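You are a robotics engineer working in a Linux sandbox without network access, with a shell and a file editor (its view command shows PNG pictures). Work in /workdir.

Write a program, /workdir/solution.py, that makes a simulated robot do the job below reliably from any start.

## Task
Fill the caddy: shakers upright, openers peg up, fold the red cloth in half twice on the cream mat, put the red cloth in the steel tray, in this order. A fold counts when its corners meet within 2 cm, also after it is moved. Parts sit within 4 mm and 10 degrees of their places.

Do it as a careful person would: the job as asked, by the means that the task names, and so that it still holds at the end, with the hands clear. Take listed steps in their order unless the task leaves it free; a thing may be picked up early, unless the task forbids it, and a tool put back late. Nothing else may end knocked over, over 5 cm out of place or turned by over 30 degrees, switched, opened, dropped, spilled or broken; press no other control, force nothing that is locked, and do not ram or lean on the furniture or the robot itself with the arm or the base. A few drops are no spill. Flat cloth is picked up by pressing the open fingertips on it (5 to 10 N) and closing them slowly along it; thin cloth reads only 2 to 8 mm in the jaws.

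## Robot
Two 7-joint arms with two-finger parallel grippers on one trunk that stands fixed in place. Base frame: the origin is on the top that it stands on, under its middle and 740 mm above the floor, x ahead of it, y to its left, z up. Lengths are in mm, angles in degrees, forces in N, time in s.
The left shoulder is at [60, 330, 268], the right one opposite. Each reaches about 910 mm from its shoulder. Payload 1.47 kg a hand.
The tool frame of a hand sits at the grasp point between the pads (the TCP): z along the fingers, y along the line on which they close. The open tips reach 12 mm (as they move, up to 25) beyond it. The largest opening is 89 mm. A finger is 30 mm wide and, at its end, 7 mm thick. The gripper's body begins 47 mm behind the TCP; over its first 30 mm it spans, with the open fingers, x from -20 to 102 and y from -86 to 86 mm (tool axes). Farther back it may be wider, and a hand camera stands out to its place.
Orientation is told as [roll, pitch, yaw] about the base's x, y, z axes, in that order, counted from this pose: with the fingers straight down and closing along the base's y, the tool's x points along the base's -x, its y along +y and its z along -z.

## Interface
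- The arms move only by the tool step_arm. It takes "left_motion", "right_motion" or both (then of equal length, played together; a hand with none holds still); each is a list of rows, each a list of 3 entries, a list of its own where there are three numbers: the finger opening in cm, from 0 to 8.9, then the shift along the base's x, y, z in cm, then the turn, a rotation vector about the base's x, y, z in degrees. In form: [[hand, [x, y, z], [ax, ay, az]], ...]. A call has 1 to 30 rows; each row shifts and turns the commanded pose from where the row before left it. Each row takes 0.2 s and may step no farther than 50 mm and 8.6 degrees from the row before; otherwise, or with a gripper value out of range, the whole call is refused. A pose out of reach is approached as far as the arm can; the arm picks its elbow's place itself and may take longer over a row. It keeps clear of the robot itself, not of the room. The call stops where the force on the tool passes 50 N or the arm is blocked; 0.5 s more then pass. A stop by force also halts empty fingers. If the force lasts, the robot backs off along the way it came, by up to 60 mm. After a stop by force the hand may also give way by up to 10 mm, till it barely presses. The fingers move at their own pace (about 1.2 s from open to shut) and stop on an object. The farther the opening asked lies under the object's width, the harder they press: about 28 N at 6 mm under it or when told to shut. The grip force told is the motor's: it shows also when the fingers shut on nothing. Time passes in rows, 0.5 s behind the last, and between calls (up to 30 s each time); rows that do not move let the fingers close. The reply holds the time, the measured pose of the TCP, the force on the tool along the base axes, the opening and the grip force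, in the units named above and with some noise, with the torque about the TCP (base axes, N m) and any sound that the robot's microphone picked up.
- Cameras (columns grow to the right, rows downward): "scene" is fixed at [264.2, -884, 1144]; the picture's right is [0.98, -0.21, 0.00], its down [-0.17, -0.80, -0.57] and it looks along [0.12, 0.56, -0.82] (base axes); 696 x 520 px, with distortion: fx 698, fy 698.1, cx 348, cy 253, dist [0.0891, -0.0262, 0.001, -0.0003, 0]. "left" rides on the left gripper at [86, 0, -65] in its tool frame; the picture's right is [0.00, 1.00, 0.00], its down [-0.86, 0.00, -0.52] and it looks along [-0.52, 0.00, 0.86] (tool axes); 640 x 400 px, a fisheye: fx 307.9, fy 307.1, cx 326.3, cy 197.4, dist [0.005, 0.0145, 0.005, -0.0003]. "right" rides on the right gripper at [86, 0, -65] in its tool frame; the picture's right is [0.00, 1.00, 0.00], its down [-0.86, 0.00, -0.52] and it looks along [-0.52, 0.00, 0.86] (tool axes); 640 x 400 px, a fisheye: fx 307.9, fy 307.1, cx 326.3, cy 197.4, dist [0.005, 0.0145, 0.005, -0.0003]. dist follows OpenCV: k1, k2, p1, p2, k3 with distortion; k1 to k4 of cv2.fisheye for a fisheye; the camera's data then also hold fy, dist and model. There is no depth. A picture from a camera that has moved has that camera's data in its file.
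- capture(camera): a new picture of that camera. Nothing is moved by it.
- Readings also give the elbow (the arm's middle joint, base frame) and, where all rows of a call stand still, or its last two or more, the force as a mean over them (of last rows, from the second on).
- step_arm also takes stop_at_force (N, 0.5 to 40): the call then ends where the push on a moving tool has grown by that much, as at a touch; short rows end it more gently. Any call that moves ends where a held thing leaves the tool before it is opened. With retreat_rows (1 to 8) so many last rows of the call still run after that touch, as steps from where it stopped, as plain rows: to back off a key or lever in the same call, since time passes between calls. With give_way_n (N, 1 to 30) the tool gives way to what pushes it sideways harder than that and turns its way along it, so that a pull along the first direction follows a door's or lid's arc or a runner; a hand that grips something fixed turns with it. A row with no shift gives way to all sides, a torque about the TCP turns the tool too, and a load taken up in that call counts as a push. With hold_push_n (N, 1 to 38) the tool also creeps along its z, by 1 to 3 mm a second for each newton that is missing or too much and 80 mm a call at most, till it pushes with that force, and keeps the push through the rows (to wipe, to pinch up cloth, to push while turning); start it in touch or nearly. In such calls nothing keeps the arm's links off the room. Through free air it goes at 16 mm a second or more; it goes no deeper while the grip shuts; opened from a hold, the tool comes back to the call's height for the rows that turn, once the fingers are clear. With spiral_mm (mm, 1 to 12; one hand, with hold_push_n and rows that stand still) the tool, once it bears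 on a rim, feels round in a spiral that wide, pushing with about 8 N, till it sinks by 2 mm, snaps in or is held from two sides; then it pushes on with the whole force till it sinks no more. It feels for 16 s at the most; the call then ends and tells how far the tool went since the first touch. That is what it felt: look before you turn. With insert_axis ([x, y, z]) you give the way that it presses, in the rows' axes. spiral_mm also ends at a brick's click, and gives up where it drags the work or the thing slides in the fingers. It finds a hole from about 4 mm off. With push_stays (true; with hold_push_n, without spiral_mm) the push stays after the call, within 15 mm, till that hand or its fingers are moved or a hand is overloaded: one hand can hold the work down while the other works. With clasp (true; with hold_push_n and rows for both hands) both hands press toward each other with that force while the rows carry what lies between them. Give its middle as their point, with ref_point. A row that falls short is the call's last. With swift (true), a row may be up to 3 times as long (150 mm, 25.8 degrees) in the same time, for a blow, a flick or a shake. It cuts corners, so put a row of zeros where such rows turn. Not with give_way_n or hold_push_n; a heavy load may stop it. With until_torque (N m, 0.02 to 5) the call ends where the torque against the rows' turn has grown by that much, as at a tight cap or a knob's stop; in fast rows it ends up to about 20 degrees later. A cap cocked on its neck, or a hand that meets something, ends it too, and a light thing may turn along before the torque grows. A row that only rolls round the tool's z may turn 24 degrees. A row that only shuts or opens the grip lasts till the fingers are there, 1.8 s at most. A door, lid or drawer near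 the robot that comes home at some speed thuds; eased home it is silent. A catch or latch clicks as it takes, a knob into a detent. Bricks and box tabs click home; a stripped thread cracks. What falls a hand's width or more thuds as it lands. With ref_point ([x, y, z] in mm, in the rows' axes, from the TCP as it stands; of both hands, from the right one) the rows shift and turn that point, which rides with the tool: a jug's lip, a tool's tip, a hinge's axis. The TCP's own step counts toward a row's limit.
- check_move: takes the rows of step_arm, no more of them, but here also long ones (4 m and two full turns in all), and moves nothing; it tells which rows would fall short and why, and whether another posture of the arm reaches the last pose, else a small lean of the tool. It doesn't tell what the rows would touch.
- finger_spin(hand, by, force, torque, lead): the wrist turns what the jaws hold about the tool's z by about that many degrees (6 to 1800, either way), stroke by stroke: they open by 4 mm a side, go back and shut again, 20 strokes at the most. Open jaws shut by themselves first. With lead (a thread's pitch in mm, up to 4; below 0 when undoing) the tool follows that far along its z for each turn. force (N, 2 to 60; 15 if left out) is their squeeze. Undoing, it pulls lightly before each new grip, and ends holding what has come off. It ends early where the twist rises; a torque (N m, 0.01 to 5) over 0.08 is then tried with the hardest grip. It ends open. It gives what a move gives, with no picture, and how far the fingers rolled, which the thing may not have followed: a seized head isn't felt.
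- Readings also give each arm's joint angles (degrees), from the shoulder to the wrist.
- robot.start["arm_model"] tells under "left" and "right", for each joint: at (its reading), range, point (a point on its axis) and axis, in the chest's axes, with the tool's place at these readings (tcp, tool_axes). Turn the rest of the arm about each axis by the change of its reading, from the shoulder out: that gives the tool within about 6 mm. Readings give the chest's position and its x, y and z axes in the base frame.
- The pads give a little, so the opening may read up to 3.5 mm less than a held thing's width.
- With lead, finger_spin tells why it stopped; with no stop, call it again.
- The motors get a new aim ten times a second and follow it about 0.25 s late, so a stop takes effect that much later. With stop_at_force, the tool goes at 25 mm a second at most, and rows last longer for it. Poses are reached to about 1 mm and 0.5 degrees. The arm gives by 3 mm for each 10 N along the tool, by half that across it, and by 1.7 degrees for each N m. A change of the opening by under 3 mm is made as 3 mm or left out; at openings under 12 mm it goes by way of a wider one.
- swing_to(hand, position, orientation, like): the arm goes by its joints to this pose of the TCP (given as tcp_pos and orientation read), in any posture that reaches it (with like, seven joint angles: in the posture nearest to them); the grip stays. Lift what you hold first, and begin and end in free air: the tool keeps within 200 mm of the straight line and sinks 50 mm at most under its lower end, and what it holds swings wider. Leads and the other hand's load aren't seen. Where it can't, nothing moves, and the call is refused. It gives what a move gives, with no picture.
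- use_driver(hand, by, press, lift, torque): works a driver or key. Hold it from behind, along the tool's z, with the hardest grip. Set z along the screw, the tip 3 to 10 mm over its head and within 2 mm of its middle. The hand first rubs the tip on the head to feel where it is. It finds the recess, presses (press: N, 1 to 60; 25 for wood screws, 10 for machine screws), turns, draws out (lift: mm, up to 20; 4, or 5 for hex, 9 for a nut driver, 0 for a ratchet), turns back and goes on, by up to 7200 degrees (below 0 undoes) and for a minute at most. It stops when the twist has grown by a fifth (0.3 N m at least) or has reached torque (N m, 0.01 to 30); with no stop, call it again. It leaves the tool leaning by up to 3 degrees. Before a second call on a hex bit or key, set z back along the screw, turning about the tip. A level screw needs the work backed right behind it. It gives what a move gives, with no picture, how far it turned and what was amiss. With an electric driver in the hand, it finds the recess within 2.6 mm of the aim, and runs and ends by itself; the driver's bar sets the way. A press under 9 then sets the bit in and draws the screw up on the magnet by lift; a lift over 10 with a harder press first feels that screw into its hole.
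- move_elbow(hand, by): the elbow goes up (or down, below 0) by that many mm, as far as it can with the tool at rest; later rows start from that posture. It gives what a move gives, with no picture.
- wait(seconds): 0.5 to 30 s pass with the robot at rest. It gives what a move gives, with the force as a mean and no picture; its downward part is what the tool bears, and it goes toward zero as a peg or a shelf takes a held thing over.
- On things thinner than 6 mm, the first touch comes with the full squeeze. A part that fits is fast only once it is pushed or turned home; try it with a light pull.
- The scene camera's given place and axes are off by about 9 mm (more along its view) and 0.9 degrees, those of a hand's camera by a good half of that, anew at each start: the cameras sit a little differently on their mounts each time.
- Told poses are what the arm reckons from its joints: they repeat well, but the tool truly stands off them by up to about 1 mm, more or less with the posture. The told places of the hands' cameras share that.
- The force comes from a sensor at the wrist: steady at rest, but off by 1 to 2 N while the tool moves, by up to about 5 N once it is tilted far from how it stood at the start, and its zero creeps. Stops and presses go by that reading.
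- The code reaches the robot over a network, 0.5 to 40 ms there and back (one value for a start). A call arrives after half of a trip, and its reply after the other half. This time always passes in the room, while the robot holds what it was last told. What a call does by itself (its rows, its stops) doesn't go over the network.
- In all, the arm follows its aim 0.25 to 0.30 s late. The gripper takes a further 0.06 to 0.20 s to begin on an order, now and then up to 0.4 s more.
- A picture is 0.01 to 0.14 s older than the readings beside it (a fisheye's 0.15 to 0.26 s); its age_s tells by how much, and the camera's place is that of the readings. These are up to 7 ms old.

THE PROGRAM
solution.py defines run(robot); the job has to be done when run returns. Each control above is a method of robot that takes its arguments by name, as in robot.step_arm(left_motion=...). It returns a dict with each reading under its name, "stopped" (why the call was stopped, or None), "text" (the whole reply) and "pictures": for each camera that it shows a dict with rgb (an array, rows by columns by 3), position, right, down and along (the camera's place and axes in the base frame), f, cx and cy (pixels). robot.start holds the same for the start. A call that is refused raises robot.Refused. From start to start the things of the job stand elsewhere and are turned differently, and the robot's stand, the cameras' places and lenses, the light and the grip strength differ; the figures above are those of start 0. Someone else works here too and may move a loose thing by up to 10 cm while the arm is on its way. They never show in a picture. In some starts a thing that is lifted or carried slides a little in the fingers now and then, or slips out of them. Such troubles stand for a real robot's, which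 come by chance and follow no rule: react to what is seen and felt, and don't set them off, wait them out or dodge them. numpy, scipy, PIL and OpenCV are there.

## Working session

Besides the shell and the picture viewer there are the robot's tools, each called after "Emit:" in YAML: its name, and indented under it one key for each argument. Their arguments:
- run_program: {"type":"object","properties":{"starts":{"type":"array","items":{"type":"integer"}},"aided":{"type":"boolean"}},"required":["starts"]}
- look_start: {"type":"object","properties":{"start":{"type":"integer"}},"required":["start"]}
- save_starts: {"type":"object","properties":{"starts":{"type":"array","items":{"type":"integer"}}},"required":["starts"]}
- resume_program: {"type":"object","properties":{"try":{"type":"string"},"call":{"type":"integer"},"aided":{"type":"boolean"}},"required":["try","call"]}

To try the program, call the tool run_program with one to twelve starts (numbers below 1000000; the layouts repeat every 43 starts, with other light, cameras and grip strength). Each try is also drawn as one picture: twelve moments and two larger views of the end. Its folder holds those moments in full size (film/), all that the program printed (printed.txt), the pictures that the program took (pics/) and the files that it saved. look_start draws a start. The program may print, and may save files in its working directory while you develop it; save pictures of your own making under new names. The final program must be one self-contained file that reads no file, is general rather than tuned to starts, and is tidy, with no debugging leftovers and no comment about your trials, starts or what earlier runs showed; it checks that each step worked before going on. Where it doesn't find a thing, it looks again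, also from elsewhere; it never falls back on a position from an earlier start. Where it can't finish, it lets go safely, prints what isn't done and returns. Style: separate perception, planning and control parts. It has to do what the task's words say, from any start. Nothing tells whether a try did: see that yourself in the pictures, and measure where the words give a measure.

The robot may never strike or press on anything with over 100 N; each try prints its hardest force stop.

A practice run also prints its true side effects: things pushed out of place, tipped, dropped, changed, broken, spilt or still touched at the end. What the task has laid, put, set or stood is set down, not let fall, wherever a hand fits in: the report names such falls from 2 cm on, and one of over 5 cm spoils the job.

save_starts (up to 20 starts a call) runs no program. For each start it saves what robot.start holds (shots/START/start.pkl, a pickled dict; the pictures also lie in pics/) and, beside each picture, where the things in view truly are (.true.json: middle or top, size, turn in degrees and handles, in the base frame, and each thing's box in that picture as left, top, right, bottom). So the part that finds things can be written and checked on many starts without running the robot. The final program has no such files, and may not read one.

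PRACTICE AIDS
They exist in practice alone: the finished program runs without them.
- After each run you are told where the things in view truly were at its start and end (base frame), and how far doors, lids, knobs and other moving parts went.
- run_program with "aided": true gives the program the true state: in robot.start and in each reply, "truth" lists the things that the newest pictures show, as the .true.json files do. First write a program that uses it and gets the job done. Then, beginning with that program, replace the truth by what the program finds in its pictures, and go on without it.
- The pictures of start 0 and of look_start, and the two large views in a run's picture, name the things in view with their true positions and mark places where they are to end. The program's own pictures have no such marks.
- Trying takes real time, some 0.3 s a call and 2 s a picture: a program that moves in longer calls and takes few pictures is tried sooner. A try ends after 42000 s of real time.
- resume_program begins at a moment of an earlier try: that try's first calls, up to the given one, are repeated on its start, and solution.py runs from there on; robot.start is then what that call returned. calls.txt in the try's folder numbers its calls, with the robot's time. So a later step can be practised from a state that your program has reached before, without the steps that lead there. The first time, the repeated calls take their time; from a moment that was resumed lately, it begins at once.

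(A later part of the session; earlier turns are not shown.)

```bash
cd /workdir; cat src/05_things.py src/30_arm.py
```

```text
# ---------------------------------------------------------------- the things of the job

@dataclass(frozen=True)
class Kind:
    """A round part. Its axis runs from its foot to its head: a cap or a peg."""
    name: str
    colours: tuple           # that its body may show
    radius: float
    length: float
    body: float              # length from the foot to the head
    head_radius: float
    head_colour: str


SALT = Kind("salt shaker", ("cream", "steel"), 18.0, 74.0, 62.0, 18.0, "steel")
MINT = Kind("mint shaker", ("mint",), 14.5, 74.0, 62.0, 14.5, "steel")
SPICE = Kind("spice shaker", ("spice",), 23.0, 74.0, 62.0, 23.0, "steel")
OPENER = Kind("opener", ("orange",), 10.0, 82.0, 55.0, 5.5, "orange")

CAP_HOLES_HEIGHT = 75.0      # of the holes in a shaker's cap, over its foot
CADDY_SIZE = (260.0, 66.0)
CADDY_TOP = 32.0
CADDY_FLOOR = 6.0
# Each hole of the caddy: its part, its place along the caddy and its radius.
HOLES = ((SALT, -100.0, 19.2), (OPENER, -50.0, 11.0), (MINT, -3.0, 15.8),
         (OPENER, 44.0, 11.0), (SPICE, 98.0, 24.2))
MAT_SIZE = (440.0, 326.0)
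MAT_TOP = 4.0
TRAY_SIZE = (270.0, 210.0)
TRAY_RIM = 20.0
TRAY_FLOOR = 4.0
CLOTH_SIZE = (383.0, 283.0)
CLOTH_TOP = 5.5


@dataclass(frozen=True)
class Placed:
    """A level thing: its middle and the direction of its long side."""
    middle: np.ndarray
    angle: float

    def at(self, along, across=0.0):
        along, across = np.asarray(along)[..., None], np.asarray(across)[..., None]
        return self.middle + along * heading(self.angle) + across * heading(self.angle + 90)

    def corners(self, size):
        return self.at(*(np.array([[-1, 1, 1, -1], [-1, -1, 1, 1]]) * np.array(size)[:, None] / 2))

    def local(self, points):
        return (points - self.middle) @ np.array([heading(self.angle), heading(self.angle + 90)]).T


@dataclass(frozen=True)
class Part:
    kind: Kind
    foot: np.ndarray
    axis: np.ndarray

    @property
    def upright(self):
        return self.axis[2] > 0.7

    @property
    def in_caddy(self):
        return self.upright and self.foot[2] == CADDY_FLOOR

    @property
    def middle(self):
        return self.foot + self.axis * self.kind.length / 2

    def circle(self, along, radius, count):
        """Points round the axis, at a distance from the foot."""
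        aside = heading(bearing(self.axis) + 90)
        return self.foot + ring(UP * along, radius, count) @ np.array([aside, np.cross(self.axis, aside), self.axis])

    def shifted(self, shift, turn):
        """The part moved, and turned about the upright through its middle."""
        axis = Rotation.from_euler("z", turn, degrees=True).apply(self.axis)
        return Part(self.kind, self.middle + shift - axis * self.kind.length / 2, axis)

    def held_in(self, pose):
        """The part in the tool frame, centred and squared by the jaws."""
        axis = self.axis @ pose.axes
        axis = unit(axis * ((0, 1, 0) if abs(axis[1]) > 0.7 else (1, 0, 1)))
        return Part(self.kind, pose.to_tool(self.middle) * (1, 0, 1) - axis * self.kind.length / 2, axis)

    @property
    def width(self):
        """Of a part in the tool frame: how far apart it keeps the jaws."""
        return self.kind.length if abs(self.axis[1]) > 0.7 else 2 * self.kind.radius

    def carried_by(self, pose):
        """A part of the tool frame in the base frame."""
        return Part(self.kind, pose.to_base(self.foot), pose.axes @ self.axis)


def seated(caddy, hole):
    """The part of a hole, as it is to stand there."""
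    return Part(HOLES[hole][0], level(caddy.at(HOLES[hole][1]), CADDY_FLOOR), UP)


@dataclass(frozen=True)
class Cloth:
    """The cloth's outline from above. Along the mat, its corners are: near right, far right, far left, near left."""
    corners: np.ndarray

    @property
    def middle(self):
        return self.corners.mean(axis=0)

    @property
    def sides(self):
        """The lengths of its sides, in two pairs of (along the mat, across it)."""
        return np.linalg.norm(np.roll(self.corners, -1, axis=0) - self.corners, axis=1).reshape(2, 2)

    def measures(self, size, tolerance):
        return abs(self.sides - size).max() < tolerance


# ---------------------------------------------------------------- planning: the arm and the room

CAMERA = np.array([86.0, 0.0, -65.0])       # in the tool frame
CAMERA_AXES = np.array([[0.0, 1, 0], [-0.86, 0, -0.52], [-0.52, 0, 0.86]]).T   # right, down, along
CAMERA_LEAN = 31.0                          # the tilt at which the camera looks straight down
WRIST = np.array([0.0, 0.0, -247.0])
FINGER_HALF_WIDTH = 15.0
WIDEST = 89.0                               # opening of the fingers
BASE_RADIUS = 66.0
MAST_RADIUS = 50.0                          # the robot's post, at the base's origin


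def tip_reach(opening):
    """How far the fingertips reach beyond the TCP."""
    return 25.0 - 13.0 * (opening / WIDEST) ** 2.4


def hand_balls(opening):
    """Balls (x, y, z, radius) in the tool frame that cover the hand and the wrist."""
    tip, half = tip_reach(opening), opening / 2
    balls = [(0, 0, z, 48) for z in (-150, -200, -247)] + [(58, 0, -105, 14)]
    for side in (-1, 1):
        balls += [(x, side * (half + 4), tip - back, 4) for x in (-11, 0, 11) for back in (4, 14, 24)]
        balls += [(x, side * (half + 8), tip - back, 9) for x in (-7, 7) for back in (35, 48)]
        balls += [(x, side * (half + 21), tip - 66, 13) for x in (-5, 5)]
        balls += [(0, side * (half + 24), -66, 20), (0, side * 20, -68, 27), (0, side * 20, -110, 34),
                  (-45, side * 10, -98, 24), (86, side * 10, -74, 22)]
    return np.array(balls, float)


def part_balls(part):
    """Balls (x, y, z, radius) that stand for a part."""
    rims = [part.circle(along, part.kind.radius - 4, 8) for along in np.linspace(4, part.kind.length - 4, 4)]
    return np.c_[np.concatenate(rims), np.full(32, 4.0)]


class Arm:
    """The kinematics of one arm. Joint angles may come in batches, one posture a row."""

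    def __init__(self, start, side):
        model, chest = start["arm_model"][side], np.array(start["chest position"])
        self.zero = np.array(model["at"])
        self.limits = np.array(model["range"])
        self.points = np.array(model["point"]) + chest
        self.axes = unit(np.array(model["axis"]))
        self.tcp = np.array(model["tcp"]) + chest
        self.tool = np.array(model["tool_axes"]).T
        self.shoulder = self.points[0]
        self.sense = np.sign(self.axes[0, 2])

    def frames(self, joints):
        """The joints' points and axes, the TCP and the tool's axes."""
        turn, shift = np.tile(np.eye(3), (len(joints), 1, 1)), np.zeros((len(joints), 3))
        points, axes = [], []
        for point, axis, angle in zip(self.points, self.axes, np.radians(joints - self.zero).T):
            points.append(turn @ point + shift)
            axes.append(turn @ axis)
            turn = turn @ Rotation.from_rotvec(angle[:, None] * axis).as_matrix()
            shift = points[-1] - turn @ point
        return np.stack(points, 1), np.stack(axes, 1), turn @ self.tcp + shift, turn @ self.tool

    def _solve(self, joints, poses, free, rounds):
        """The least change of the free joints that reaches the poses, and whether it does."""
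        goals, goal_axes = np.array([p.point for p in poses]), np.array([p.axes for p in poses])
        for _ in range(rounds):
            points, axes, tcp, tool = self.frames(joints)
            slopes = np.concatenate([np.cross(axes, tcp[:, None] - points) / 1000, axes], axis=2) * free[:, None]
            turn = Rotation.from_matrix(goal_axes @ tool.transpose(0, 2, 1)).as_rotvec()
            error = np.concatenate([(goals - tcp) / 1000, turn], axis=1)
            pull = np.linalg.solve(slopes.transpose(0, 2, 1) @ slopes + 1e-5 * np.eye(6), error[..., None])
            step = np.degrees(slopes @ pull)[..., 0]
            joints = joints + step * np.minimum(1, 20 / (abs(step).max(axis=1, keepdims=True) + 1e-9))
        return joints, np.linalg.norm(error, axis=1) < 2e-3

    def slack(self, joints):
        """How far the postures are from the nearest joint limit."""
        return np.minimum(joints - self.limits[:, 0], self.limits[:, 1] - joints).min(axis=-1)

    def azimuth(self, pose):
        return bearing(pose.to_base(WRIST) - self.shoulder)

    def wound(self, pose, joints):
        """The pose with its yaw counted in whole turns as the wrist stands in that posture."""
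        expected = self.azimuth(pose) + 180 - self.sense * joints[6]
        return replace(pose, yaw=expected + wrap(pose.yaw - expected))

    def postures(self, poses, swing=0.0):
        """The elbow-up postures for the poses and their slack, which is -1 out of reach.
        `swing` is the angle of the third joint, which leans the elbow aside."""
        seeds = np.array([[self.sense * self.azimuth(p) - swing, -15, swing, 135, 0, 60,
                           self.sense * wrap(180 + self.azimuth(p) - p.yaw)] for p in poses])
        joints, reached = self._solve(seeds, poses, np.array([1.0, 1, 0, 1, 1, 1, 1]), 30)
        joints[:, 6] = wrap(joints[:, 6])
        return joints, np.where(reached, self.slack(joints), -1.0)

    def leaning(self, pose, lean):
        """The posture for a pose in which the upper arm leans to its left by about that angle, or None."""
        (joints,), _ = self.postures([pose])
        turn = self.sense * np.degrees(np.arctan(lean / (joints[1] or 1.0)))
        joints[:3] += turn, np.copysign(np.hypot(joints[1], lean), joints[1]) - joints[1], -turn
        (joints,), (reached,) = self._solve(joints[None], [pose], np.array([1.0, 0, 1, 1, 1, 1, 1]), 12)
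        joints[6] = wrap(joints[6])
        return joints if reached else None

    def follow(self, joints, poses):
        """The postures that the arm takes along closely spaced poses, as far as it gets."""
        path, least = [], min(2.0, self.slack(joints) - 1.5)
        for pose in poses:
            (joints,), (reached,) = self._solve(joints[None], [pose], np.ones(7), 4)
            if not reached or self.slack(joints) < least:
                break
            path.append(joints)

    def arc(self, start, goal, inward=0.0, step=40.0):
        """Closely spaced poses from start to goal on which the wrist goes round the shoulder,
        halfway drawn `inward` by so much."""
        spokes = [level(pose.to_base(WRIST) - self.shoulder, 0) for pose in (start, goal)]
        radii, angles = np.linalg.norm(spokes, axis=1), [bearing(spoke) for spoke in spokes]

        def at(share):
            pose = start.towards(goal, share)
            radius = np.interp(share, (0, 1), radii) - inward * np.sin(np.pi * share)
            spoke = heading(np.interp(share, (0, 1), angles)) * radius
            return pose.carrying(WRIST, self.shoulder + spoke).at_height(pose.point[2])

        length = np.linalg.norm(np.diff([at(share).point for share in np.linspace(0, 1, 9)], axis=0), axis=1).sum()
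        return [at(share) for share in np.linspace(0, 1, 1 + row_count(start, goal, length / step))[1:]]

    def link_balls(self, joints):
        """Balls along the upper arm and the forearm, for each posture."""
        points = self.frames(joints)[0]
        chain = [points[:, a] + share * (points[:, b] - points[:, a])
                 for a, b in ((1, 2), (3, 5)) for share in (0.0, 0.25, 0.5, 0.75, 1.0)]
        radii = np.tile([62.0, 55, 50, 50, 55, 55, 50, 45, 45, 48], (len(joints), 1))
        return np.dstack([np.stack(chain, 1), radii])


def row_count(start, goal, least=1.0, turn=8.0):
    """How many rows the turn from start to goal takes, or `least` if that is more."""
    angle = np.hypot(goal.tilt - start.tilt, abs(goal.yaw - start.yaw) + abs(goal.roll - start.roll))
    return int(np.ceil(max(least, angle / turn, 1.0)))


def straight(start, goal, step=40.0):
    count = row_count(start, goal, np.linalg.norm(goal.point - start.point) / step)
    return [start.towards(goal, k / count) for k in range(1, count + 1)]


def outside(*excesses):
    """The distance from a solid, given how far points lie beyond each of its pairs of faces."""
    excesses = np.array(np.broadcast_arrays(*excesses))
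    return np.linalg.norm(np.maximum(excesses, 0), axis=0) + np.minimum(excesses.max(axis=0), 0)


@dataclass
class Room:
    """What is known of the table. `filled` holds the numbers of the caddy's filled holes;
    with an `allowance` the things count as that much smaller; `other_arm` holds balls that cover it;
    `shunned` holds the grips that have failed."""
    mat: Placed = None
    wall: Placed = None
    tray: Placed = None
    caddy: Placed = None
    loose: tuple = ()
    filled: frozenset = frozenset()
    allowance: float = 0.0
    other_arm: tuple = ()
    shunned: tuple = ()

    @property
    def seated(self):
        return [seated(self.caddy, hole) for hole in self.filled]

    def without(self, part):
        return replace(self, loose=tuple(other for other in self.loose if other is not part))

    def failures(self, grip):
        """How often a grip like this one has failed."""
        return sum(np.linalg.norm(grip.point - other.point) < 25 and np.linalg.norm(grip.turn_to(other)) < 20
                   for other in self.shunned)

    def floor(self, points):
        """The height on which a part would rest at the points."""
        boxes = ((self.mat, MAT_SIZE, MAT_TOP), (self.tray, TRAY_SIZE, TRAY_FLOOR), (self.caddy, CADDY_SIZE, CADDY_TOP))
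        return np.max([top * (abs(box.local(points)) < np.array(size) / 2).all(axis=-1)
                       for box, size, top in boxes], axis=0)

    def inland(self, point):
        """How far at least a point is from the table's edge, going by what stands on the table."""
        corners = np.concatenate([self.mat.corners(MAT_SIZE), self.tray.corners(TRAY_SIZE),
                                  self.caddy.corners(CADDY_SIZE)])
        return cv2.pointPolygonTest(cv2.convexHull(corners[:, :2].astype(np.float32)), point[:2].tolist(), True)

    def bare(self, part):
        """Whether a part would rest on the bare table there, with room round it."""
        balls = part_balls(part)
        off_mat = (abs(self.mat.local(balls[:, :3])) > np.array(MAT_SIZE) / 2 + 8).any(axis=1).all()
        footprint = balls * (1, 1, 0, 1) + (0, 0, 10, 0)
        return off_mat and self.inland(part.middle) > 25 and self.gaps(footprint, steep=10.0) > 20

    def gaps(self, balls, steep=1.0):
        """The least distance of each set of balls from the things in the room. Heights over the
        table, the mat and the caddy count `steep` times, for the fingers may come close to these."""
        points, radii = balls[..., :3], balls[..., 3] - self.allowance

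        def over(top):
            return (points[..., 2] - radii - top) * steep + radii

        gaps = [over(0.0), np.hypot(points[..., 0], points[..., 1]) - MAST_RADIUS]
        if self.wall is not None:
            gaps.append(-self.wall.local(points)[..., 0] - 20)
        for box, size, height in ((self.mat, MAT_SIZE, over(MAT_TOP)), (self.caddy, CADDY_SIZE, over(CADDY_TOP)),
                                  (self.tray, TRAY_SIZE, points[..., 2] - TRAY_RIM)):
            if box is not None:
                beyond = abs(box.local(points)) - np.array(size) / 2
                gaps.append(outside(beyond[..., 0], beyond[..., 1], height))
        for part in (*self.loose, *self.seated):
            along = (points - part.middle) @ part.axis
            aside = np.linalg.norm(points - part.middle - along[..., None] * part.axis, axis=-1)
            gaps.append(outside(abs(along) - part.kind.length / 2, aside - part.kind.radius))
        gaps += [np.linalg.norm(points - ball[:3], axis=-1) - ball[3] for ball in self.other_arm]
        return (np.min(gaps, axis=0) - radii).min(axis=-1)


def placed_balls(poses, balls):
    """Balls of the tool frame in the base frame, one set a pose."""
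    return np.array([np.c_[pose.to_base(balls[:, :3]), balls[:, 3]] for pose in poses])


def arm_balls(arm, poses, joints, opening):
    """Balls that cover the hand and the arm, one set a pose."""
    return np.concatenate([placed_balls(poses, hand_balls(opening)), arm.link_balls(joints) + (0, 0, 0, 8)], axis=1)


def clearances(arm, room, poses, joints, opening):
    """For each pose: how clear the hand and the arm are of the room and of the robot itself."""
    hand, links = placed_balls(poses, hand_balls(opening)), arm.link_balls(joints)
    spoke = hand[..., :3] - arm.shoulder
    base = outside(np.hypot(spoke[..., 0], spoke[..., 1]) - BASE_RADIUS, spoke[..., 2]) - hand[..., 3]
    upper = links[:, None, :5] - hand[:, :, None] * (1, 1, 1, -1)
    own = np.minimum(base.min(axis=1), (np.linalg.norm(upper[..., :3], axis=-1) - upper[..., 3]).min(axis=(1, 2)))
    return np.min([room.gaps(hand, steep=6.0), room.gaps(links[:, 2:]), own], axis=0)
```

```bash
cd /workdir; cat tools/held.py; echo ------; cat tools/held2.py; echo -----; cat tools/load.py tools/ed.py; cat runs/037_start2008/printed.txt
```

```text
import sys; sys.path.insert(0,'/workdir/tools')
from load import *
from st import runs
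def pose_of(j):
    A=np.array([j['right'],j['down'],j['along']]).T@np.linalg.inv(CAMERA_AXES); A=Rotation.from_matrix(A).as_matrix()
    r,t,y=Rotation.from_matrix(A@np.diag([-1.,1,-1])).as_euler('xyz',degrees=True); return Pose(np.array(j['position'])-A@CAMERA,y,t,r)
def held(pose,kind): return Part(kind,pose.to_base(UP*(tip_reach(2*kind.radius)-13))-UP*(kind.length-21),UP)
def body_share(p,part):
    ray=unit(level(p.position-part.foot,0)); pts=part.foot+ray*part.kind.radius+UP*np.linspace(6,30,8)[:,None]
    return np.nanmean(p.share(part.kind.colours,pts))
if __name__=='__main__':
  t=table_colour([shot(f'runs/037_start2008/pics/{n:03d}_right.png') for n in (8,13)])
  for n,k in ((32,SALT),(76,MINT)):
    p=Picture(shot(f'runs/037_start2008/pics/{n:03d}_right.png'),np.zeros(6),t); h=held(pose_of(p.shot),k); print(n,round(likeness([p],h),2),round(body_share(p,h),2))
  for r in runs('034')+runs('036'):
    run=os.path.basename(r); L=pickle.load(open(r+'/log.pkl','rb')); cap=captures(run); w=None; o=''
    for n,name,kw,res in L:
        if name=='capture' and n in cap and w is not None:
            k=[k for k in (SALT,MINT,SPICE) if -4.5<w[0]-2*k.radius<2.5 and w[1]>15]
            if k:
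                p=pic(run,cap[n]); po=pose_of(p.shot)
                if abs(po.tilt)<35: h=held(po,k[0]); o+=f' {k[0].name[:2]}{po.tilt:.0f}:{likeness([p],h):.2f}/{body_share(p,h):.2f}'
        elif name!='capture' and res and 'right_width' in res: w=(res['right_width'],res['right_finger_force'])
    print(run[2:],o,flush=True)
------
import sys; sys.path.insert(0,'/workdir/tools')
from load import *
from st import runs
from held import pose_of
def lying(po,kind):
    part=Part(kind,UP*kind.radius,heading(0)); g=Pose(part.foot,0,po.tilt+90) if po.tilt<0 else Pose(part.foot,180,po.tilt-90)
    return part.held_in(side_grip(part,g,0)).carried_by(po)
def body(p,part):
    pts=part.foot+unit(level(p.position-part.foot,0))*part.kind.radius+UP*np.linspace(6,22,6)[:,None]
    return p.share(part.kind.colours,pts)
for r in runs('034')+runs('036'):
    run=os.path.basename(r); L=pickle.load(open(r+'/log.pkl','rb')); cap=captures(run); w=None; o=''; gt=None
    for n,name,kw,res in L:
        if name=='capture' and n in cap and w is not None:
            k=[k for k in (SALT,MINT,SPICE,OPENER) if -4.5<w[0]-2*k.radius<2.5 and w[1]>15]; p=pic(run,cap[n]); po=pose_of(p.shot)
            if k and abs(po.tilt-gt)>45: b=body(p,lying(po,k[0])); o+=f' {k[0].name[:2]}{po.tilt:.0f}:{np.nanmean(b) if np.isfinite(b).any() else -1:.2f}({np.isfinite(b).sum()})'
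            if not k: gt=po.tilt
        elif name!='capture' and res and 'right_width' in res: w=(res['right_width'],res['right_finger_force'])
    print(run[2:],o,flush=True)
-----
import sys,glob,json,pickle,cv2,numpy as np,os
G={}
exec(''.join(open(f).read() for f in sorted(glob.glob('/workdir/src/*.py'))),G)
def shot(path):
    j=json.load(open(path.replace('.png','.json'))); j['rgb']=cv2.imread(path)[...,::-1].copy(); return j
def pic(run,n,cam='right'):
    m,t=pickle.load(open(f'/workdir/runs/{run}/mount.pkl','rb')); return G['Picture'](shot(f'/workdir/runs/{run}/pics/{int(n):03d}_{cam}.png'),m,t)
def pics(run,cam='right'): return sorted(int(os.path.basename(f)[:3]) for f in glob.glob(f'/workdir/runs/{run}/pics/*_{cam}.png'))[1:]
globals().update({k:v for k,v in G.items() if not k.startswith('__')})
def captures(run,cam='right'):
    """spy call number -> picture number"""
    ns=[n for n,name,kw,r in pickle.load(open(f'/workdir/runs/{run}/log.pkl','rb')) if name=='capture' and kw['camera']==cam]
    return dict(zip(ns,pics(run,cam)))
def stages(run): return pickle.load(open(f'/workdir/runs/{run}/stages.pkl','rb'))['S']
def stage_pic(run,s,cam='right'):
    c=captures(run,cam); return pic(run,c[max(n for n in c if n<=s['n'])],cam)
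def topview(p,g):
    px=p.project(g.points).astype(np.float32); return cv2.remap(p.shot['rgb'][...,::-1],px[...,0],px[...,1],1)
import os
def sub(f,old,new):
    f=next(p for p in (f'/workdir/src/{f}',f'/workdir/src/{f}.py',f'/workdir/{f}',f) if os.path.isfile(p))
    s=open(f).read(); assert s.count(old)==1,(f,s.count(old),old[:60]); open(f,'w').write(s.replace(old,new))
Looking again, because the mint shaker has moved.
Looking again, because the caddy is not where it was.
Looking again, because a move was stopped: stopped in row 7 (right hand): the held thing left the tool; the commanded pose is now the measured one.
Looking again, because a move was refused: it found no way there; nothing moved.
Looking again, because the hand cannot get at the mint shaker.
Looking again, because a move was refused: it found no way there; nothing moved.
Looking again, because the hand cannot get at the mint shaker.
Looking again, because the right hand fell short of its goal.
Looking again, because the hand cannot get at the mint shaker.
Looking again, because the hand cannot get at the mint shaker.
Looking again, because the hand cannot get at the mint shaker.
Looking again, because the hand cannot get at the mint shaker.
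Looking again, because the hand cannot get at the mint shaker.
Looking again, because a move was refused: it found no way there; nothing moved.
Looking again, because the hand cannot get at the mint shaker.
Looking again, because the hand cannot get at the mint shaker.
Not done: filling the caddy, because not every part got into its hole.
```

```bash
cd /workdir; cat src/20_camera.py; sed -n 1,230p src/25_find.py
```

```text
# ---------------------------------------------------------------- perception: pictures

# log(R/G) and log(B/G) of each surface less those of the table, and how widely each varies.
COLOURS = {
    "table": ((0.00, 0.00), (0.05, 0.05)),
    "cream": ((0.24, 0.03), (0.05, 0.04)),
    "steel": ((0.22, 0.13), (0.05, 0.04)),
    "wood": ((0.47, -0.16), (0.06, 0.07)),
    "orange": ((0.55, -0.48), (0.08, 0.12)),
    "spice": ((0.92, -0.18), (0.16, 0.08)),
    "mint": ((-0.32, -0.50), (0.12, 0.16)),
    "cloth": ((0.90, 0.06), (0.28, 0.05)),
}


def log_colours(rgb):
    """Per pixel: log(R/G), log(B/G) and log(G)."""
    red, green, blue = cv2.split(np.log(cv2.GaussianBlur(rgb.astype(np.float32), (0, 0), 0.9) + 6))
    return np.dstack([red - green, blue - green, green])


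def table_colour(shots):
    """The table's colour in this light: the median of the greenish pixels."""
    pixels = np.concatenate([log_colours(shot["rgb"]).reshape(-1, 3) for shot in shots])
    greenish = (pixels[:, 0] < -0.1) & (pixels[:, 1] < 0.05) & (pixels[:, 2] > 3.5)
    if greenish.mean() < 0.02:
        raise Failure("the table is not in view")
    return np.median(pixels[greenish], axis=0)


class Picture:
    """A fisheye picture with its camera. `mount` corrects the told place of the camera:
    a shift in mm and a turn in degrees, both in the camera's axes."""

    def __init__(self, shot, mount, table):
        self.shot = shot
        self.table = table
        told = np.array([shot["right"], shot["down"], shot["along"]], float).T
        self.position = np.array(shot["position"], float) + told @ mount[:3]
        self.axes = told @ Rotation.from_rotvec(mount[3:], degrees=True).as_matrix()
        self.focus = np.array([shot["f"], shot["fy"]])
        self.middle = np.array([shot["cx"], shot["cy"]])

    @cached_property
    def brightness(self):
        grey = self.shot["rgb"].astype(np.float32).mean(axis=2)
        return np.log(cv2.GaussianBlur(grey, (0, 0), 0.7) + 6)

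    @cached_property
    def shares(self):
        """For each surface, how surely each pixel shows it; NaN on the black fingers."""
        seen = log_colours(self.shot["rgb"]) - self.table
        odds = {name: (1 + (((seen[..., :2] - mean) / spread) ** 2).sum(axis=2) / 4) ** -4
                for name, (mean, spread) in COLOURS.items()}
        total = sum(odds.values()) + 0.002
        black = (seen[..., 2] < -0.9) & (np.hypot(seen[..., 0] - 0.22, seen[..., 1] - 0.13) < 0.25)
        total[ndimage.binary_dilation(ndimage.binary_opening(black, iterations=4), iterations=3)] = np.nan
        return {name: value / total for name, value in odds.items()}

    def _distorted(self, angle):
        return angle * np.polyval([*self.shot["dist"][::-1], 1.0], angle ** 2)

    def project(self, points):
        seen = (points - self.position) @ self.axes
        aside = np.hypot(seen[..., 0], seen[..., 1]) + 1e-9
        scale = self._distorted(np.minimum(np.arctan2(aside, seen[..., 2]), 1.6)) / aside
        return seen[..., :2] * scale[..., None] * self.focus + self.middle

    def on_plane(self, pixels, z):
        """Where the rays through the pixels meet the level plane at height z."""
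        flat = (pixels - self.middle) / self.focus
        radius = np.linalg.norm(flat, axis=-1, keepdims=True) + 1e-9
        angles = np.linspace(0.0, 1.6, 800)
        angle = np.interp(radius, self._distorted(angles), angles)
        rays = np.concatenate([flat / radius * np.sin(angle), np.cos(angle)], -1) @ self.axes.T
        return self.position + rays * (z - self.position[2]) / np.minimum(rays[..., 2:], -1e-3)

    def sample(self, layer, points):
        """The values of a per-pixel layer where the points appear; NaN outside the picture."""
        pixels = self.project(points)
        return ndimage.map_coordinates(layer, [pixels[..., 1], pixels[..., 0]], order=1, cval=np.nan)

    def share(self, colours, points):
        return self.sample(sum(self.shares[colour] for colour in set(colours)), points)


def mean_share(pictures, colours, points):
    """How surely the points have one of the colours, over the pictures that show them."""
    shares = np.array([picture.share(colours, points) for picture in pictures])
    return (np.nansum(shares, axis=0) / np.maximum(np.isfinite(shares).sum(axis=0), 1)).astype(np.float32)


class Grid:
    """A level raster of points round a middle; its columns run along `angle`."""

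    def __init__(self, middle, size, pitch, angle=0.0):
        self.steps = np.array([heading(angle), heading(angle + 90)]) * pitch
        self.shape = np.round(np.array(size) / pitch).astype(int) | 1
        self.origin = middle - (self.shape - 1) / 2 @ self.steps
        self.pitch = pitch
        self.points = self.place(np.stack(np.meshgrid(*map(np.arange, self.shape)), -1))

    def place(self, cells):
        """The points at (column, row) cells."""
        return self.origin + np.asarray(cells) @ self.steps


def peak(scores):
    """The (column, row) of the highest score, to a fraction of a cell, and that score."""
    row, column = np.unravel_index(np.argmax(scores), scores.shape)
    cell = []
    for line, i in ((scores[row], column), (scores[:, column], row)):
        bend = line[i - 1] - 2 * line[i] + line[i + 1] if 0 < i < len(line) - 1 else 0.0
        cell.append(i + (line[i - 1] - line[i + 1]) / (2 * bend) if bend < 0 else i)
    return np.array(cell, float), float(scores[row, column])


def correlate(view, kernel):
    return cv2.filter2D(view, -1, kernel.astype(np.float32), borderType=cv2.BORDER_CONSTANT)


def kernel_axes(reach, pitch, angle):
    """Coordinates along and across a direction for the cells of a square kernel."""
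    steps = np.arange(-int(reach / pitch), int(reach / pitch) + 1) * pitch
    x, y = np.meshgrid(steps, steps)
    cos, sin, _ = heading(angle)
    return x * cos + y * sin, y * cos - x * sin


def contrast_kernel(inside, margin, pitch):
    """Weights for: the mean within a shape less the mean in a band round it."""
    band = ~inside & (ndimage.distance_transform_edt(~inside) * pitch <= margin)
    return inside / inside.sum() - band / band.sum()


def calibrate_mount(from_above, from_aside, table, cloth_middle):
    """The camera's mount error. The cloth's checks repeat, so a first guess that is far off
    pairs the wrong ones; that shows as an error too large to be true."""
    grid = Grid(level(cloth_middle, CLOTH_TOP), (500, 500), 1.0)
    for shift in (np.zeros(3), *ring(np.zeros(3), 9.0, 6)):
        mount = refine_mount(np.r_[shift, 0, 0, 0], from_above, from_aside, table, grid)
        if (abs(mount) < (15, 15, 30, 2, 2, 2.5)).all():
            return mount
    raise Failure("the camera's pictures of the cloth do not agree")


def refine_mount(mount, from_above, from_aside, table, grid):
    """The mount error near a guess that makes the cloth's checks agree in all shots.
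    Only those from aside show a turn about the camera's own axis."""
    half = 20
    for shots, reach, own_turn in ((from_above, 14, 0.05), (from_above + from_aside, 10, 0.5)):
        pictures = [Picture(shot, mount, table) for shot in shots]
        views = [np.nan_to_num(p.sample(p.brightness, grid.points)).astype(np.float32) for p in pictures]
        clear = [ndimage.minimum_filter(cloth_mask([p], grid), 35) for p in pictures]
        best = int(np.argmax([mask.sum() for mask in clear[:len(from_above)]]))
        far = half + reach
        inner = np.pad(clear[best][far + 1:-far - 1, far + 1:-far - 1], far + 1).astype(np.uint8)
        marks = cv2.goodFeaturesToTrack(cv2.GaussianBlur(views[best], (0, 0), 2), 80, 0.1, 30,
                                        mask=inner, blockSize=21)
        if marks is None or len(marks) < 15:
            raise Failure("too little of the cloth's pattern is in view")
        pixels = np.full((len(shots), len(marks), 2), np.nan)
        for j, (x, y) in enumerate(marks[:, 0].astype(int)):
            patch = views[best][y - half:y + half + 1, x - half:x + half + 1]
            for i, picture in enumerate(pictures):
                window = views[i][y - far:y + far + 1, x - far:x + far + 1]
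                cell, score = peak(cv2.matchTemplate(window, patch, cv2.TM_CCOEFF_NORMED))
                if clear[i][y, x] and score > 0.8:
                    pixels[i, j] = picture.project(grid.place(cell - reach + (x, y)))

        def disagreement(trial):
            places = np.array([Picture(shot, trial, table).on_plane(seen, CLOTH_TOP)
                               for shot, seen in zip(shots, pixels)])
            scatter = np.nan_to_num(places - np.nanmean(places, axis=0))
            return np.r_[scatter.ravel(), trial / [10, 10, 10, 1, 1, own_turn]]

        mount = least_squares(disagreement, mount, loss="soft_l1", f_scale=0.5).x
    return mount


# ---------------------------------------------------------------- perception: things

WORK_MIDDLE = np.array([400.0, -150.0, 0.0])
WORK_SIZE = (1100.0, 1150.0)
PARTS_MIDDLE = np.array([410.0, -280.0, 0.0])
PARTS_SIZE = (760.0, 760.0)


def find_box(pictures, colours, size, z, margin, last=None):
    """The best place for a box of these colours and height z, and how well it fits (up to 1).
    A box that was seen before is looked for near its `last` place."""
    grid = Grid(level(WORK_MIDDLE, z), WORK_SIZE, min(size[1] / 22, 5.0))
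    view = np.minimum(*(mean_share(pictures, colours, grid.points - UP * drop) for drop in (0, z)))
    near = last is None or np.linalg.norm(last.local(grid.points), axis=-1) < 150
    found = []
    for angle in range(-90, 90, 3):
        along, across = kernel_axes(np.hypot(*size) / 2 + margin, grid.pitch, angle)
        inside = (abs(along) <= size[0] / 2) & (abs(across) <= size[1] / 2)
        cell, score = peak(near * correlate(view, contrast_kernel(inside, margin, grid.pitch)))
        found.append((score, Placed(grid.place(cell), angle)))
    score, box = max(found, key=lambda item: item[0])
    return box, score


def box_outline(size, spacing=5.0):
    """Points round a rectangle and the outward normals there, in the rectangle's own axes."""
    points, normals = [], []
    for normal in np.array([[1, 0], [-1, 0], [0, 1], [0, -1]]):
        side = abs(normal[::-1]) @ size / 2 - 4
        for offset in np.linspace(-side, side, int(2 * side / spacing)):
            points.append(normal * size / 2 + offset * normal[::-1])
            normals.append(normal)
    return np.array(points), np.array(normals, float)


def fit_edges(pictures, guess, points, normals, step_across, reaches):
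    """Lays a level outline on the edges in the pictures; also tells the share that fits.

    step_across(picture, profiles) gives a value along each outward profile; an edge is
    where that value falls most steeply.
    """
    thing = guess
    for reach in reaches:
        offsets = np.linspace(-reach - 1, reach + 1, int(8 * (reach + 1)) + 1)
        outward = Placed(np.zeros(3), thing.angle).at(*normals.T)
        profiles = thing.at(*points.T)[:, None] + offsets[:, None] * outward[:, None]
        edges, index, shown = [], [], 0
        for picture in pictures:
            values = step_across(picture, profiles)
            in_view = np.isfinite(values).all(axis=1)
            falls = np.nan_to_num(values[:, :-8] - values[:, 8:])
            steepest = falls.argmax(axis=1)
            sure = in_view & (falls.max(axis=1) > 0.06) & (steepest > 0) & (steepest < falls.shape[1] - 1)
            edges.append(profiles[sure, steepest[sure] + 4])
            index.append(np.flatnonzero(sure))
            shown += in_view.sum()
        edges, index = np.concatenate(edges), np.concatenate(index)
        if len(index) < 30:
            return guess, 0.0

        def placed(x):
            return Placed(level(x, guess.middle[2]), x[2])

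        def misses(x):
            return ((placed(x).local(edges) - points[index]) * normals[index]).sum(axis=1)

        fit = least_squares(misses, [*thing.middle[:2], thing.angle], loss="cauchy", f_scale=reach / 5)
        thing = placed(fit.x)
    return thing, float((abs(fit.fun) < reaches[-1] / 2).sum() / shown)


def find_sheet(pictures, colours, size, z, last):
    """The mat or the tray, with its angle pointing away from the robot; or None."""
    box, score = find_box(pictures, colours, size, z, 20.0, last)
    if score < (0.45 if last is None else 0.3):
        return None
    box = replace(box, angle=box.angle if heading(box.angle) @ box.middle > 0 else box.angle + 180)
    return fit_edges(pictures, box, *box_outline(np.array(size)),
                     lambda picture, profiles: -picture.share(["table"], profiles), (10.0, 5.0))[0]


def find_mat(pictures, last=None):
    return find_sheet(pictures, ["cream", "cloth"], MAT_SIZE, MAT_TOP, last)


def find_tray(pictures, last=None, contents=()):
    return find_sheet(pictures, ["steel", *contents], TRAY_SIZE, TRAY_RIM - 2, last)


def hidden(eye, points, parts):
    """Which of the points lie behind the pieces of the parts that rise over the caddy, seen from `eye`."""
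    rays = unit(points - eye)
    mask = np.zeros(points.shape[:-1], bool)
    for part in parts:
        for along in np.linspace(max(CADDY_TOP - part.foot[2], 0), part.kind.length, 6):
            middle = part.foot + part.axis * along - eye
            mask |= np.linalg.norm(np.cross(rays, middle), axis=-1) < part.kind.radius + 2
    return mask


def fit_caddy(pictures, guess, filled=(), held=()):
    """The caddy, laid on the rims of its empty holes and on its outline, and the share that fits."""
    parts = [*held, *(seated(guess, hole) for hole in filled)]
    points, normals = [], []
    for hole, (_, along, radius) in enumerate(HOLES):
        if hole not in filled:
            round_about = ring(np.zeros(3), 1.0, int(20 + 2 * radius))[:, :2]
            points.append(round_about * radius + (along, 0))
            normals.append(-round_about)
    border, outward = box_outline(np.array(CADDY_SIZE), 4.0)
    rims = np.arange(sum(map(len, points)) + len(border)) < sum(map(len, points))

    def step_across(picture, profiles):
        bright = picture.sample(picture.brightness, profiles)
        side_seen = ((picture.position - profiles[:, 0]) * (profiles[:, -1] - profiles[:, 0])).sum(axis=1) > 0
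        wood = picture.share(["wood"], profiles)
        values = np.where((rims | side_seen)[:, None], bright, wood)
        return np.where(hidden(picture.position, profiles, parts) | np.isnan(wood), np.nan, values)

    return fit_edges(pictures, guess, np.concatenate([*points, border]), np.concatenate([*normals, outward]),
                     step_across, (6.0, 3.0, 1.5))


def find_caddy(pictures, filled=(), held=()):
    """The caddy, or None. Its holes tell which way round it stands."""
    box, score = find_box(pictures, ["wood"], CADDY_SIZE, CADDY_TOP, 12.0)
    if score < 0.25:
        return None
    fits = [fit_caddy(pictures, replace(box, angle=box.angle + turn), filled, held) for turn in (0, 180)]
    return max(fits, key=lambda fit: fit[1])[0]


def shaker_scores(pictures, kind, grid):
    """How much each place of the grid looks like an upright shaker of this kind (up to 1)."""
    cap = grid.points + UP * kind.length
    along, across = kernel_axes(kind.radius + 12, grid.pitch, 0)
    kernel = contrast_kernel(np.hypot(along, across) <= kind.radius, 9.0, grid.pitch)
    scores = correlate(mean_share(pictures, ["steel"], cap), kernel)
    body, views = 0.0, 0.0
    for picture, z in itertools.product(pictures, (6.0, 16.0, 26.0)):
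        points = grid.points + UP * z
        ray = picture.position - points
        past_cap = np.hypot(ray[..., 0], ray[..., 1]) * (kind.body - z) / ray[..., 2] > kind.radius
        share = np.where(past_cap, picture.share(kind.colours[:1], points), np.nan)
        body, views = body + np.nan_to_num(share), views + np.isfinite(share)
    body = ndimage.uniform_filter((body + 0.5) / (views + 1.0), 3)
    return np.sqrt(np.maximum(scores, 0) * body)


def lying_scores(pictures, kind, grid):
    """How much each place of the grid looks like the body of a lying part (up to 1), and at which angle."""
    view = mean_share(pictures, kind.colours, grid.points + UP * kind.radius)
    angles = np.arange(0, 180, 12)
    scores = []
    for angle in angles:
        along, across = kernel_axes(kind.length / 2 + kind.radius + 10, grid.pitch, angle)
        inside = (abs(along) <= kind.body / 2) & (abs(across) <= kind.radius)
        scores.append(correlate(view, contrast_kernel(inside, 9.0, grid.pitch)))
    return np.max(scores, axis=0), angles[np.argmax(scores, axis=0)]


def draw_part(picture, part):
    """The window of a picture in which a part would show, and in it the masks of its body,
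    of its head and of a band round both. The end of a lying cap is left out: it mirrors the table."""
    kind = part.kind
    pieces = [(3, -7, kind.length + 7, kind.radius + 7), (2, kind.body, kind.length, kind.head_radius),
              (1, 0, kind.body, kind.radius)]
    ahead = (picture.position - part.foot) @ part.axis
    if ahead > kind.body:
        pieces[1:] = pieces[:0:-1]
    if ahead > kind.length and kind is not OPENER and not part.upright:
        pieces.append((0, kind.length, kind.length, kind.head_radius))
    outlines = [picture.project(np.concatenate([part.circle(end, radius, 16) for end in ends]))
                for _, *ends, radius in pieces]
    size = picture.brightness.shape[::-1]
    low, high = (np.clip(bound(outlines[0], axis=0), 0, size).astype(int) for bound in (np.min, np.max))
    canvas = np.zeros((high - low)[::-1] + 1, np.uint8)
    for (label, *_), outline in zip(pieces, outlines):
        cv2.fillConvexPoly(canvas, cv2.convexHull(np.int32((outline - low) * 16)), label, shift=4)
    return np.s_[low[1]:high[1], low[0]:high[0]], [canvas[:-1, :-1] == label for label in (1, 2, 3)]


def likeness(pictures, part):
    """How well a part, drawn into the pictures, agrees with them (up to 1)."""
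    kind = part.kind
    samples = []
    for picture in pictures:
        window, (body, head, band) = draw_part(picture, part)
        ground = ["table"] if kind is OPENER else ["table", "wood"]
        table, own, head_colour = (sum(picture.shares[colour][window] for colour in colours)
                                   for colours in (ground, kind.colours, [kind.head_colour]))
        matt = body | head if part.upright or kind is OPENER else body
        shade = picture.brightness[window]
        shade = shade[head] - np.median(shade[body]) if body.any() else np.zeros(0)
        samples.append((table[matt], own[band], own[body], head_colour[head], shade))
    values = [np.concatenate(sample) for sample in zip(*samples)]
    values = [value[np.isfinite(value)] for value in values]
    if min(map(len, values)) < 20:
        return 0.0
    on_table, spill, body_share, head_share = (value.mean() for value in values[:4])
    score = (1 - on_table - spill) * np.sqrt(min(body_share / 0.4, 1) * min(head_share / 0.4, 1))
    if kind is SALT and not part.upright:                                   # only its shade tells the cap from the foot
        score *= np.clip(0.6 - 2 * np.median(values[4]), 0.6, 1)
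    return float(score)


def fit_part(pictures, part, steps):
    """The part shifted and turned, in ever smaller steps, to agree best with the pictures; and its likeness."""
    best = likeness(pictures, part)
    for step in steps:
        moves = [(heading(bearing(part.axis) + angle) * step, 0.0) for angle in (0, 90, 180, 270)]
        moves += [] if part.upright else [(np.zeros(3), turn * step) for turn in (-2, 2)]
        for _ in range(4):
            trials = [part.shifted(*move) for move in moves]
            scores = [likeness(pictures, trial) for trial in trials]
            if max(scores) <= best:
                break
            best, part = max(scores), trials[int(np.argmax(scores))]
    return part, best


def peaks(scores, grid, count):
    """The highest separate peaks of the scores on a grid, as (row, column) cells."""
    scores, cells = scores.copy(), []
    while len(cells) < count and scores.max() > 0.2:
        cells.append(np.unravel_index(np.argmax(scores), scores.shape))
        scores[np.linalg.norm(grid.points - grid.points[cells[-1]], axis=2) < 30] = 0
    return cells
```

```bash
cd /workdir; cat dev/r4.py; echo ------; cat dev/_var.py; echo ------; cat dev/var.py; echo -----; cat dev/spy.py; echo ----; cat tools/mkvar.py tools/t10.py tools/st.py tools/folds.py; nproc
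```

```text
class DevFolder(ClothFolder):
    S=[]
    def __init__(self,rig,scout):
        super().__init__(rig,scout); pickle.dump((scout.mount, scout.table), open('mount.pkl','wb'))
    def truth(self):
        t=[t for t in SPY.truth if t['name']=='red cloth']
        return t[0] if t else None
    def record(self,tag,**values):
        room,rig=self.room,self.rig; t=self.truth(); e=dict(tag=tag,n=SPY.n,w=[rig.width(s) for s in SIDES],tips=[room.mat.local(rig.pose(s).to_base(UP*25)) for s in SIDES],poses=[vars(rig.pose(s)) for s in SIDES],time=rig.state['time'],
            mat=vars(room.mat),tray=vars(room.tray),seen_cloth=self.cloth and self.cloth.corners,**{k:(vars(v) if isinstance(v,Placed) else v) for k,v in values.items()})
        if t:
            o=np.array(t['own_corners'],float); e.update(c=room.mat.local(o),z=o[:,2],t=t,hull=room.mat.local(np.array(t['corners'],float)))
            print('  TRUE',tag,np.c_[e['c'],e['z']].round().astype(int).tolist(),'top',t['top_z'])
        self.S.append(e); pickle.dump(dict(v=VARIANT,S=self.S),open('stages.pkl','wb'))
    def measure(self,folds):
        r=super().measure(folds); self.record(f'm{folds}'); return r
    def note(self,tag,**values):
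        second=any(e['tag']=='m1' for e in self.S)
        if tag in('lift','laid','pat') and SPY.truth: self.scout.shoot()
        self.record(tag,**values)
        if tag=='lift' and second and VARIANT.get('stop'): raise SystemExit
ClothFolder=DevFolder
def dropper(seed):
    """Practice only: lets each part go once during its carry, to try the recovery."""
    rng=np.random.default_rng(seed); done=set(); chosen=[*rng.permutation(3)[:2],3+rng.integers(2)]; real=CaddyFiller.carry; anew=Scout.find_parts_anew
    def carry(self,plan_way,seat):
        key=len(self.room.filled); rig=self.rig
        if key in done or key not in chosen: return real(self,plan_way,seat)
        way=plan_way(self.arm,replace(self.room,allowance=1.5),self.load,rig.pose('right'),rig.joints('right'),seat)
        if way is None: return real(self,plan_way,seat)
        done.add(key); rows=rig._rows({'right':way},30.0)['right']; at=min(int(rng.integers(2,7)),len(rows)-1); rows=rows[:at+3]
        rig.opening['right']=2*self.load.kind.radius+4
        for r in rows[at:]: r[0]=rig.opening['right']/10
        print('DROP',self.load.kind.name,'row',at); rig._play({'right':rows}); raise Failure('dropped on purpose')
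    def find_parts_anew(self):
        try: anew(self)
        finally:
            T=SPY.known
            print('  TRUTH',[(t['name'][:5],np.round(t['centre']).astype(int).tolist(),round(t['tilt']),round(t['yaw'])) for t in T.values() if 'shaker' in t['name'] or 'opener' in t['name'] or 'caddy' in t['name']])
            print('  LOOSE',[(p.kind.name[:5],p.middle.round().astype(int).tolist(),'up' if p.upright else round(bearing(p.axis))) for p in self.room.loose],sorted(self.room.filled))
    CaddyFiller.carry=carry; Scout.find_parts_anew=find_parts_anew
_real=run
def run(robot):
    global VARIANT
    VARIANT=v=VAR.get(tuple(robot.start['left_tcp_pos']),{}); print(v)
    for k,x in v.items():
        if k=='ir': HEM_HOLDS['right']=tuple((x,*h[1:]) for h in HEM_HOLDS['right'])
        elif k=='cl': CREASE_INSETS['left']=x
        elif k=='stop': pass
        elif k=='nocloth':
            def skip(self): raise Failure('skipped')
            ClothFolder.fold_twice=skip
        elif k=='drop': dropper(x)
        elif k=='il': HEM_HOLDS['left']=tuple((min(x,h[0]),*h[1:]) for h in HEM_HOLDS['left'])
        elif k=='hem': globals()['HEM_PINCH']=Pinch(*x)
        elif k=='corner': globals()['CORNER_PINCH']=Pinch(x[0]+8,x[2],x[0],x[1])
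        elif k=='nocaddy':
            def parts(self,pictures):
                room=self.room; room.caddy=find_caddy(pictures); room.loose=tuple(p for kind in (SALT,MINT,SPICE) for p in find_parts(pictures,kind,room.floor)[:1])
            CaddyFiller.fill=parts
        elif k!='start': assert k in globals(); globals()[k]=x
    _real(robot)
------

VAR={(460.5, 47.8, 224.9): {'drop': 100, 'nocloth': 1, 'start': 0}, (386.0, -66.2, 307.9): {'drop': 105, 'nocloth': 1, 'start': 5}, (462.5, 11.4, 261.8): {'drop': 107, 'nocloth': 1, 'start': 7}, (461.3, -30.3, 255.6): {'drop': 112, 'nocloth': 1, 'start': 12}, (462.0, 33.0, 257.7): {'drop': 114, 'nocloth': 1, 'start': 14}, (388.9, -43.7, 323.0): {'drop': 122, 'nocloth': 1, 'start': 22}, (462.9, -5.7, 304.6): {'drop': 131, 'nocloth': 1, 'start': 31}, (388.9, 46.7, 286.2): {'drop': 137, 'nocloth': 1, 'start': 37}, (388.4, -50.8, 325.3): {'drop': 139, 'nocloth': 1, 'start': 39}, (521.5, 25.5, 329.9): {'drop': 142, 'nocloth': 1, 'start': 42}, (460.9, -41.1, 252.0): {'drop': 121, 'nocloth': 1, 'start': 21}, (462.8, -16.0, 348.7): {'drop': 116, 'nocloth': 1, 'start': 16}}
------
import pickle,sys
def write(table,out='/workdir/dev/_var.py'):
    V={tuple(pickle.load(open(f'/workdir/shots/{s}/start.pkl','rb'))['left_tcp_pos']):dict(v,start=s) for s,v in table.items()}
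    assert len(V)==len(table); open(out,'w').write('\nVAR='+repr(V)+'\n'); print(list(table))
-----


import sys, time, pickle, traceback
class Spy:
    """Development only: logs every call and keeps the truth away from the program."""
    def __init__(s, robot):
        s._r=robot; s.start=robot.start; s.Refused=robot.Refused; s.n=0; s.truth=robot.start.get('truth') or []; s.log=[]; s.last=robot.start; s.known={}
    def __getattr__(s, name):
        f=getattr(s._r,name)
        def call(**kw):
            t=time.time(); s.n+=1
            opts={k:(np.round(v,2).tolist() if isinstance(v,(list,float)) else v) for k,v in kw.items() if not k.endswith('_motion')}
            try: r=f(**kw)
            except s.Refused as e:
                print(f'#{s.n} {name} REFUSED {e}'); raise
            s.log.append((s.n,name,kw,{k:v for k,v in r.items() if k!='pictures'}))
            if name=='capture':
                s.truth=r.get('truth') or s.truth; print(f'#{s.n} capture {kw["camera"]}')
                for t in r.get('truth') or []:
                    same=[u for u in r['truth'] if u['name']==t['name']]
                    if 'opener' not in t['name'] or len(same)==2: s.known[t['name']+str(same.index(t))]=t
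                    if t['name']=='red cloth' and SHOW_CLOTH: print('   CLOTH',np.array(t['own_corners']).astype(int).tolist(),'top',t['top_z'])
            elif name=='check_move': print(f'#{s.n} check', {k:v for k,v in r.items() if k not in('pictures','truth')})
            else:
                s.last=r; hs=[h for h in('left','right') if h+'_motion' in kw or kw.get('hand')==h] or ['right']
                rows=len(kw.get(hs[0]+'_motion',[])); note=[l for l in r['text'].split('\n') if l and not l.startswith(('left_','right_','time','chest','left joints','right joints','stopped'))]
                print(f"#{s.n} [{r['time']:.1f}] {name}{rows or ''} {opts or ''} "+' | '.join(f"{h[0]} p{r[h+'_tcp_pos']} o{r[h+'_orientation']} F{r[h+'_wrist_force']} w{r[h+'_width']} g{r[h+'_finger_force']} j{np.round(r[h+'_joint angles']).astype(int).tolist()}" for h in hs)+f" ({time.time()-t:.0f}s)"+(f" STOP {r['stopped'][:75]}" if r['stopped'] else '')+(f" NOTE {note}" if note else ''))
            return r
        return call
SHOW_CLOTH=False
_run=run
def run(robot):
    global SPY
    out=sys.stdout; sys.stdout=open('out.txt','w',buffering=1); SPY=Spy(robot)
    try: _run(SPY)
    except BaseException: traceback.print_exc(file=sys.stdout); print("!! "+traceback.format_exc().strip().split("\n")[-1])
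    finally:
        pickle.dump(SPY.log,open('log.pkl','wb')); sys.stdout.close(); sys.stdout=out
        print(''.join(l for l in open('out.txt') if l.startswith(('Done','Not done','!','Trying','Looking','The hands','A part','A look','  rim')))[:500])
----
import pickle,sys
def keys(starts):
    return {s:tuple(pickle.load(open(f'/workdir/shots/{s}/start.pkl','rb'))['left_tcp_pos']) for s in starts}
import sys,time; sys.path.insert(0,'/workdir/tools')
from load import *
import load,p
from st import I
for st in map(int,sys.argv[1:]):
    start,room,cloth,c=p.setup(st); arm=Arm(start,'right'); o=''; tr=room.tray
    for place in (120,150,180):
        cl=Cloth(Placed(room.mat.at(place-75,84),room.mat.angle-3).corners((191,141))); s=plan_tow(arm,room,cl)
        pk=entering(packet_of(cl),tr)[-1]; cost,a,b=min(berths(pk,tr,BREADTH,ASKEW+2),key=lambda b:b[0])
        o+=f" {'+' if s else '-'} c{wrap(pk.angle-tr.angle):.0f} p{np.linalg.norm(a.middle-pk.middle):.0f} {I(tr.local(b.at(TRAIL)))} a{wrap(pk.angle+ASKEW+2+OVERSWING*(b.angle-pk.angle)-tr.angle):.0f} |"
    print(st,o,flush=True)
import sys,glob,pickle,numpy as np,itertools
def runs(n): return sorted(glob.glob(f'/workdir/runs/{n}_start*'),key=lambda r:int(r.split('start')[1]))
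def I(x): return str(np.round(x).astype(int).tolist()).replace(' ','')
sp=lambda c:max(np.linalg.norm(a-b) for a,b in itertools.combinations(c,2))
def loc(P,pts):
    a=np.radians(P['angle']); return (np.array(pts,float)-P['middle'])[...,:2]@np.array([[np.cos(a),-np.sin(a)],[np.sin(a),np.cos(a)]])
if __name__=='__main__':
  for run in runs(sys.argv[1]):
    try: D=pickle.load(open(run+'/stages.pkl','rb'))
    except Exception: print(run,'-'); continue
    o=run.split('start')[1]+': '+' '.join(f'{k}={v}'.replace(' ','') for k,v in D['v'].items() if k!='start'); last=None; picks=0
    for s in D['S']:
        t=s['tag']
        if t=='lift': o+=f" w{s['w'][0]}/{s['w'][1]}"; picks+=1
        if t[0]!='m' or t=='m0' or 'c' not in s or not (picks or last=='m2a'): continue
        last=t
        c=s['c']; picks=0
        if t=='m1': o+=f" |1 L{I(c[0]-c[3])} R{I(c[1]-c[2])}"
        else:
            d=c-c[3]; o+=f" |2 *{sp(c):.0f}/{sp(np.c_[c,s['z']]):.0f}* 0{I(d[0])} 1{I(d[1])} 2{I(d[2])} z{I(s['z'])}"
            if c[3][1]<-100: o+=f" tray{I(loc(s['tray'],s['seen_cloth']))}"
    print(o)
import sys,glob,pickle,numpy as np,itertools
for run in sorted(sum((glob.glob(f'runs/{r}_start*') for r in sys.argv[1:]),[]),key=lambda r:(r[5:8],int(r.split('start')[1]))):
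    S=[pickle.load(open(f,'rb')) for f in sorted(glob.glob(run+'/stage*.pkl'))]
    if not S: continue
    v={k:{a:b for a,b in x.items()} for k,x in S[0]['v'].items() if k!='start'}
    o=run[5:].replace('_start',':')+' '+' '.join(f"{a[:2]}{b}" for x in v.values() for a,b in x.items()).replace(', ',',')
    for i,s in enumerate(S[1:],1):
        c=s['c']
        if i==1: o+=f" |1 L{(c[0]-c[3]).round().astype(int)} R{(c[1]-c[2]).round().astype(int)}"
        else:
            d=(c-c[0]).round().astype(int); o+=f" |{i} {max(np.linalg.norm(a-b) for a,b in itertools.combinations(c,2)):.0f} TI{d[3]} BI{d[2]} BO{d[1]}"
            if i==3: o+=f" off{(np.mean(s['seen'],0)-s['tray']).round().astype(int)}"
    print(o.replace('[ ','[').replace('  ',' '))
2
```

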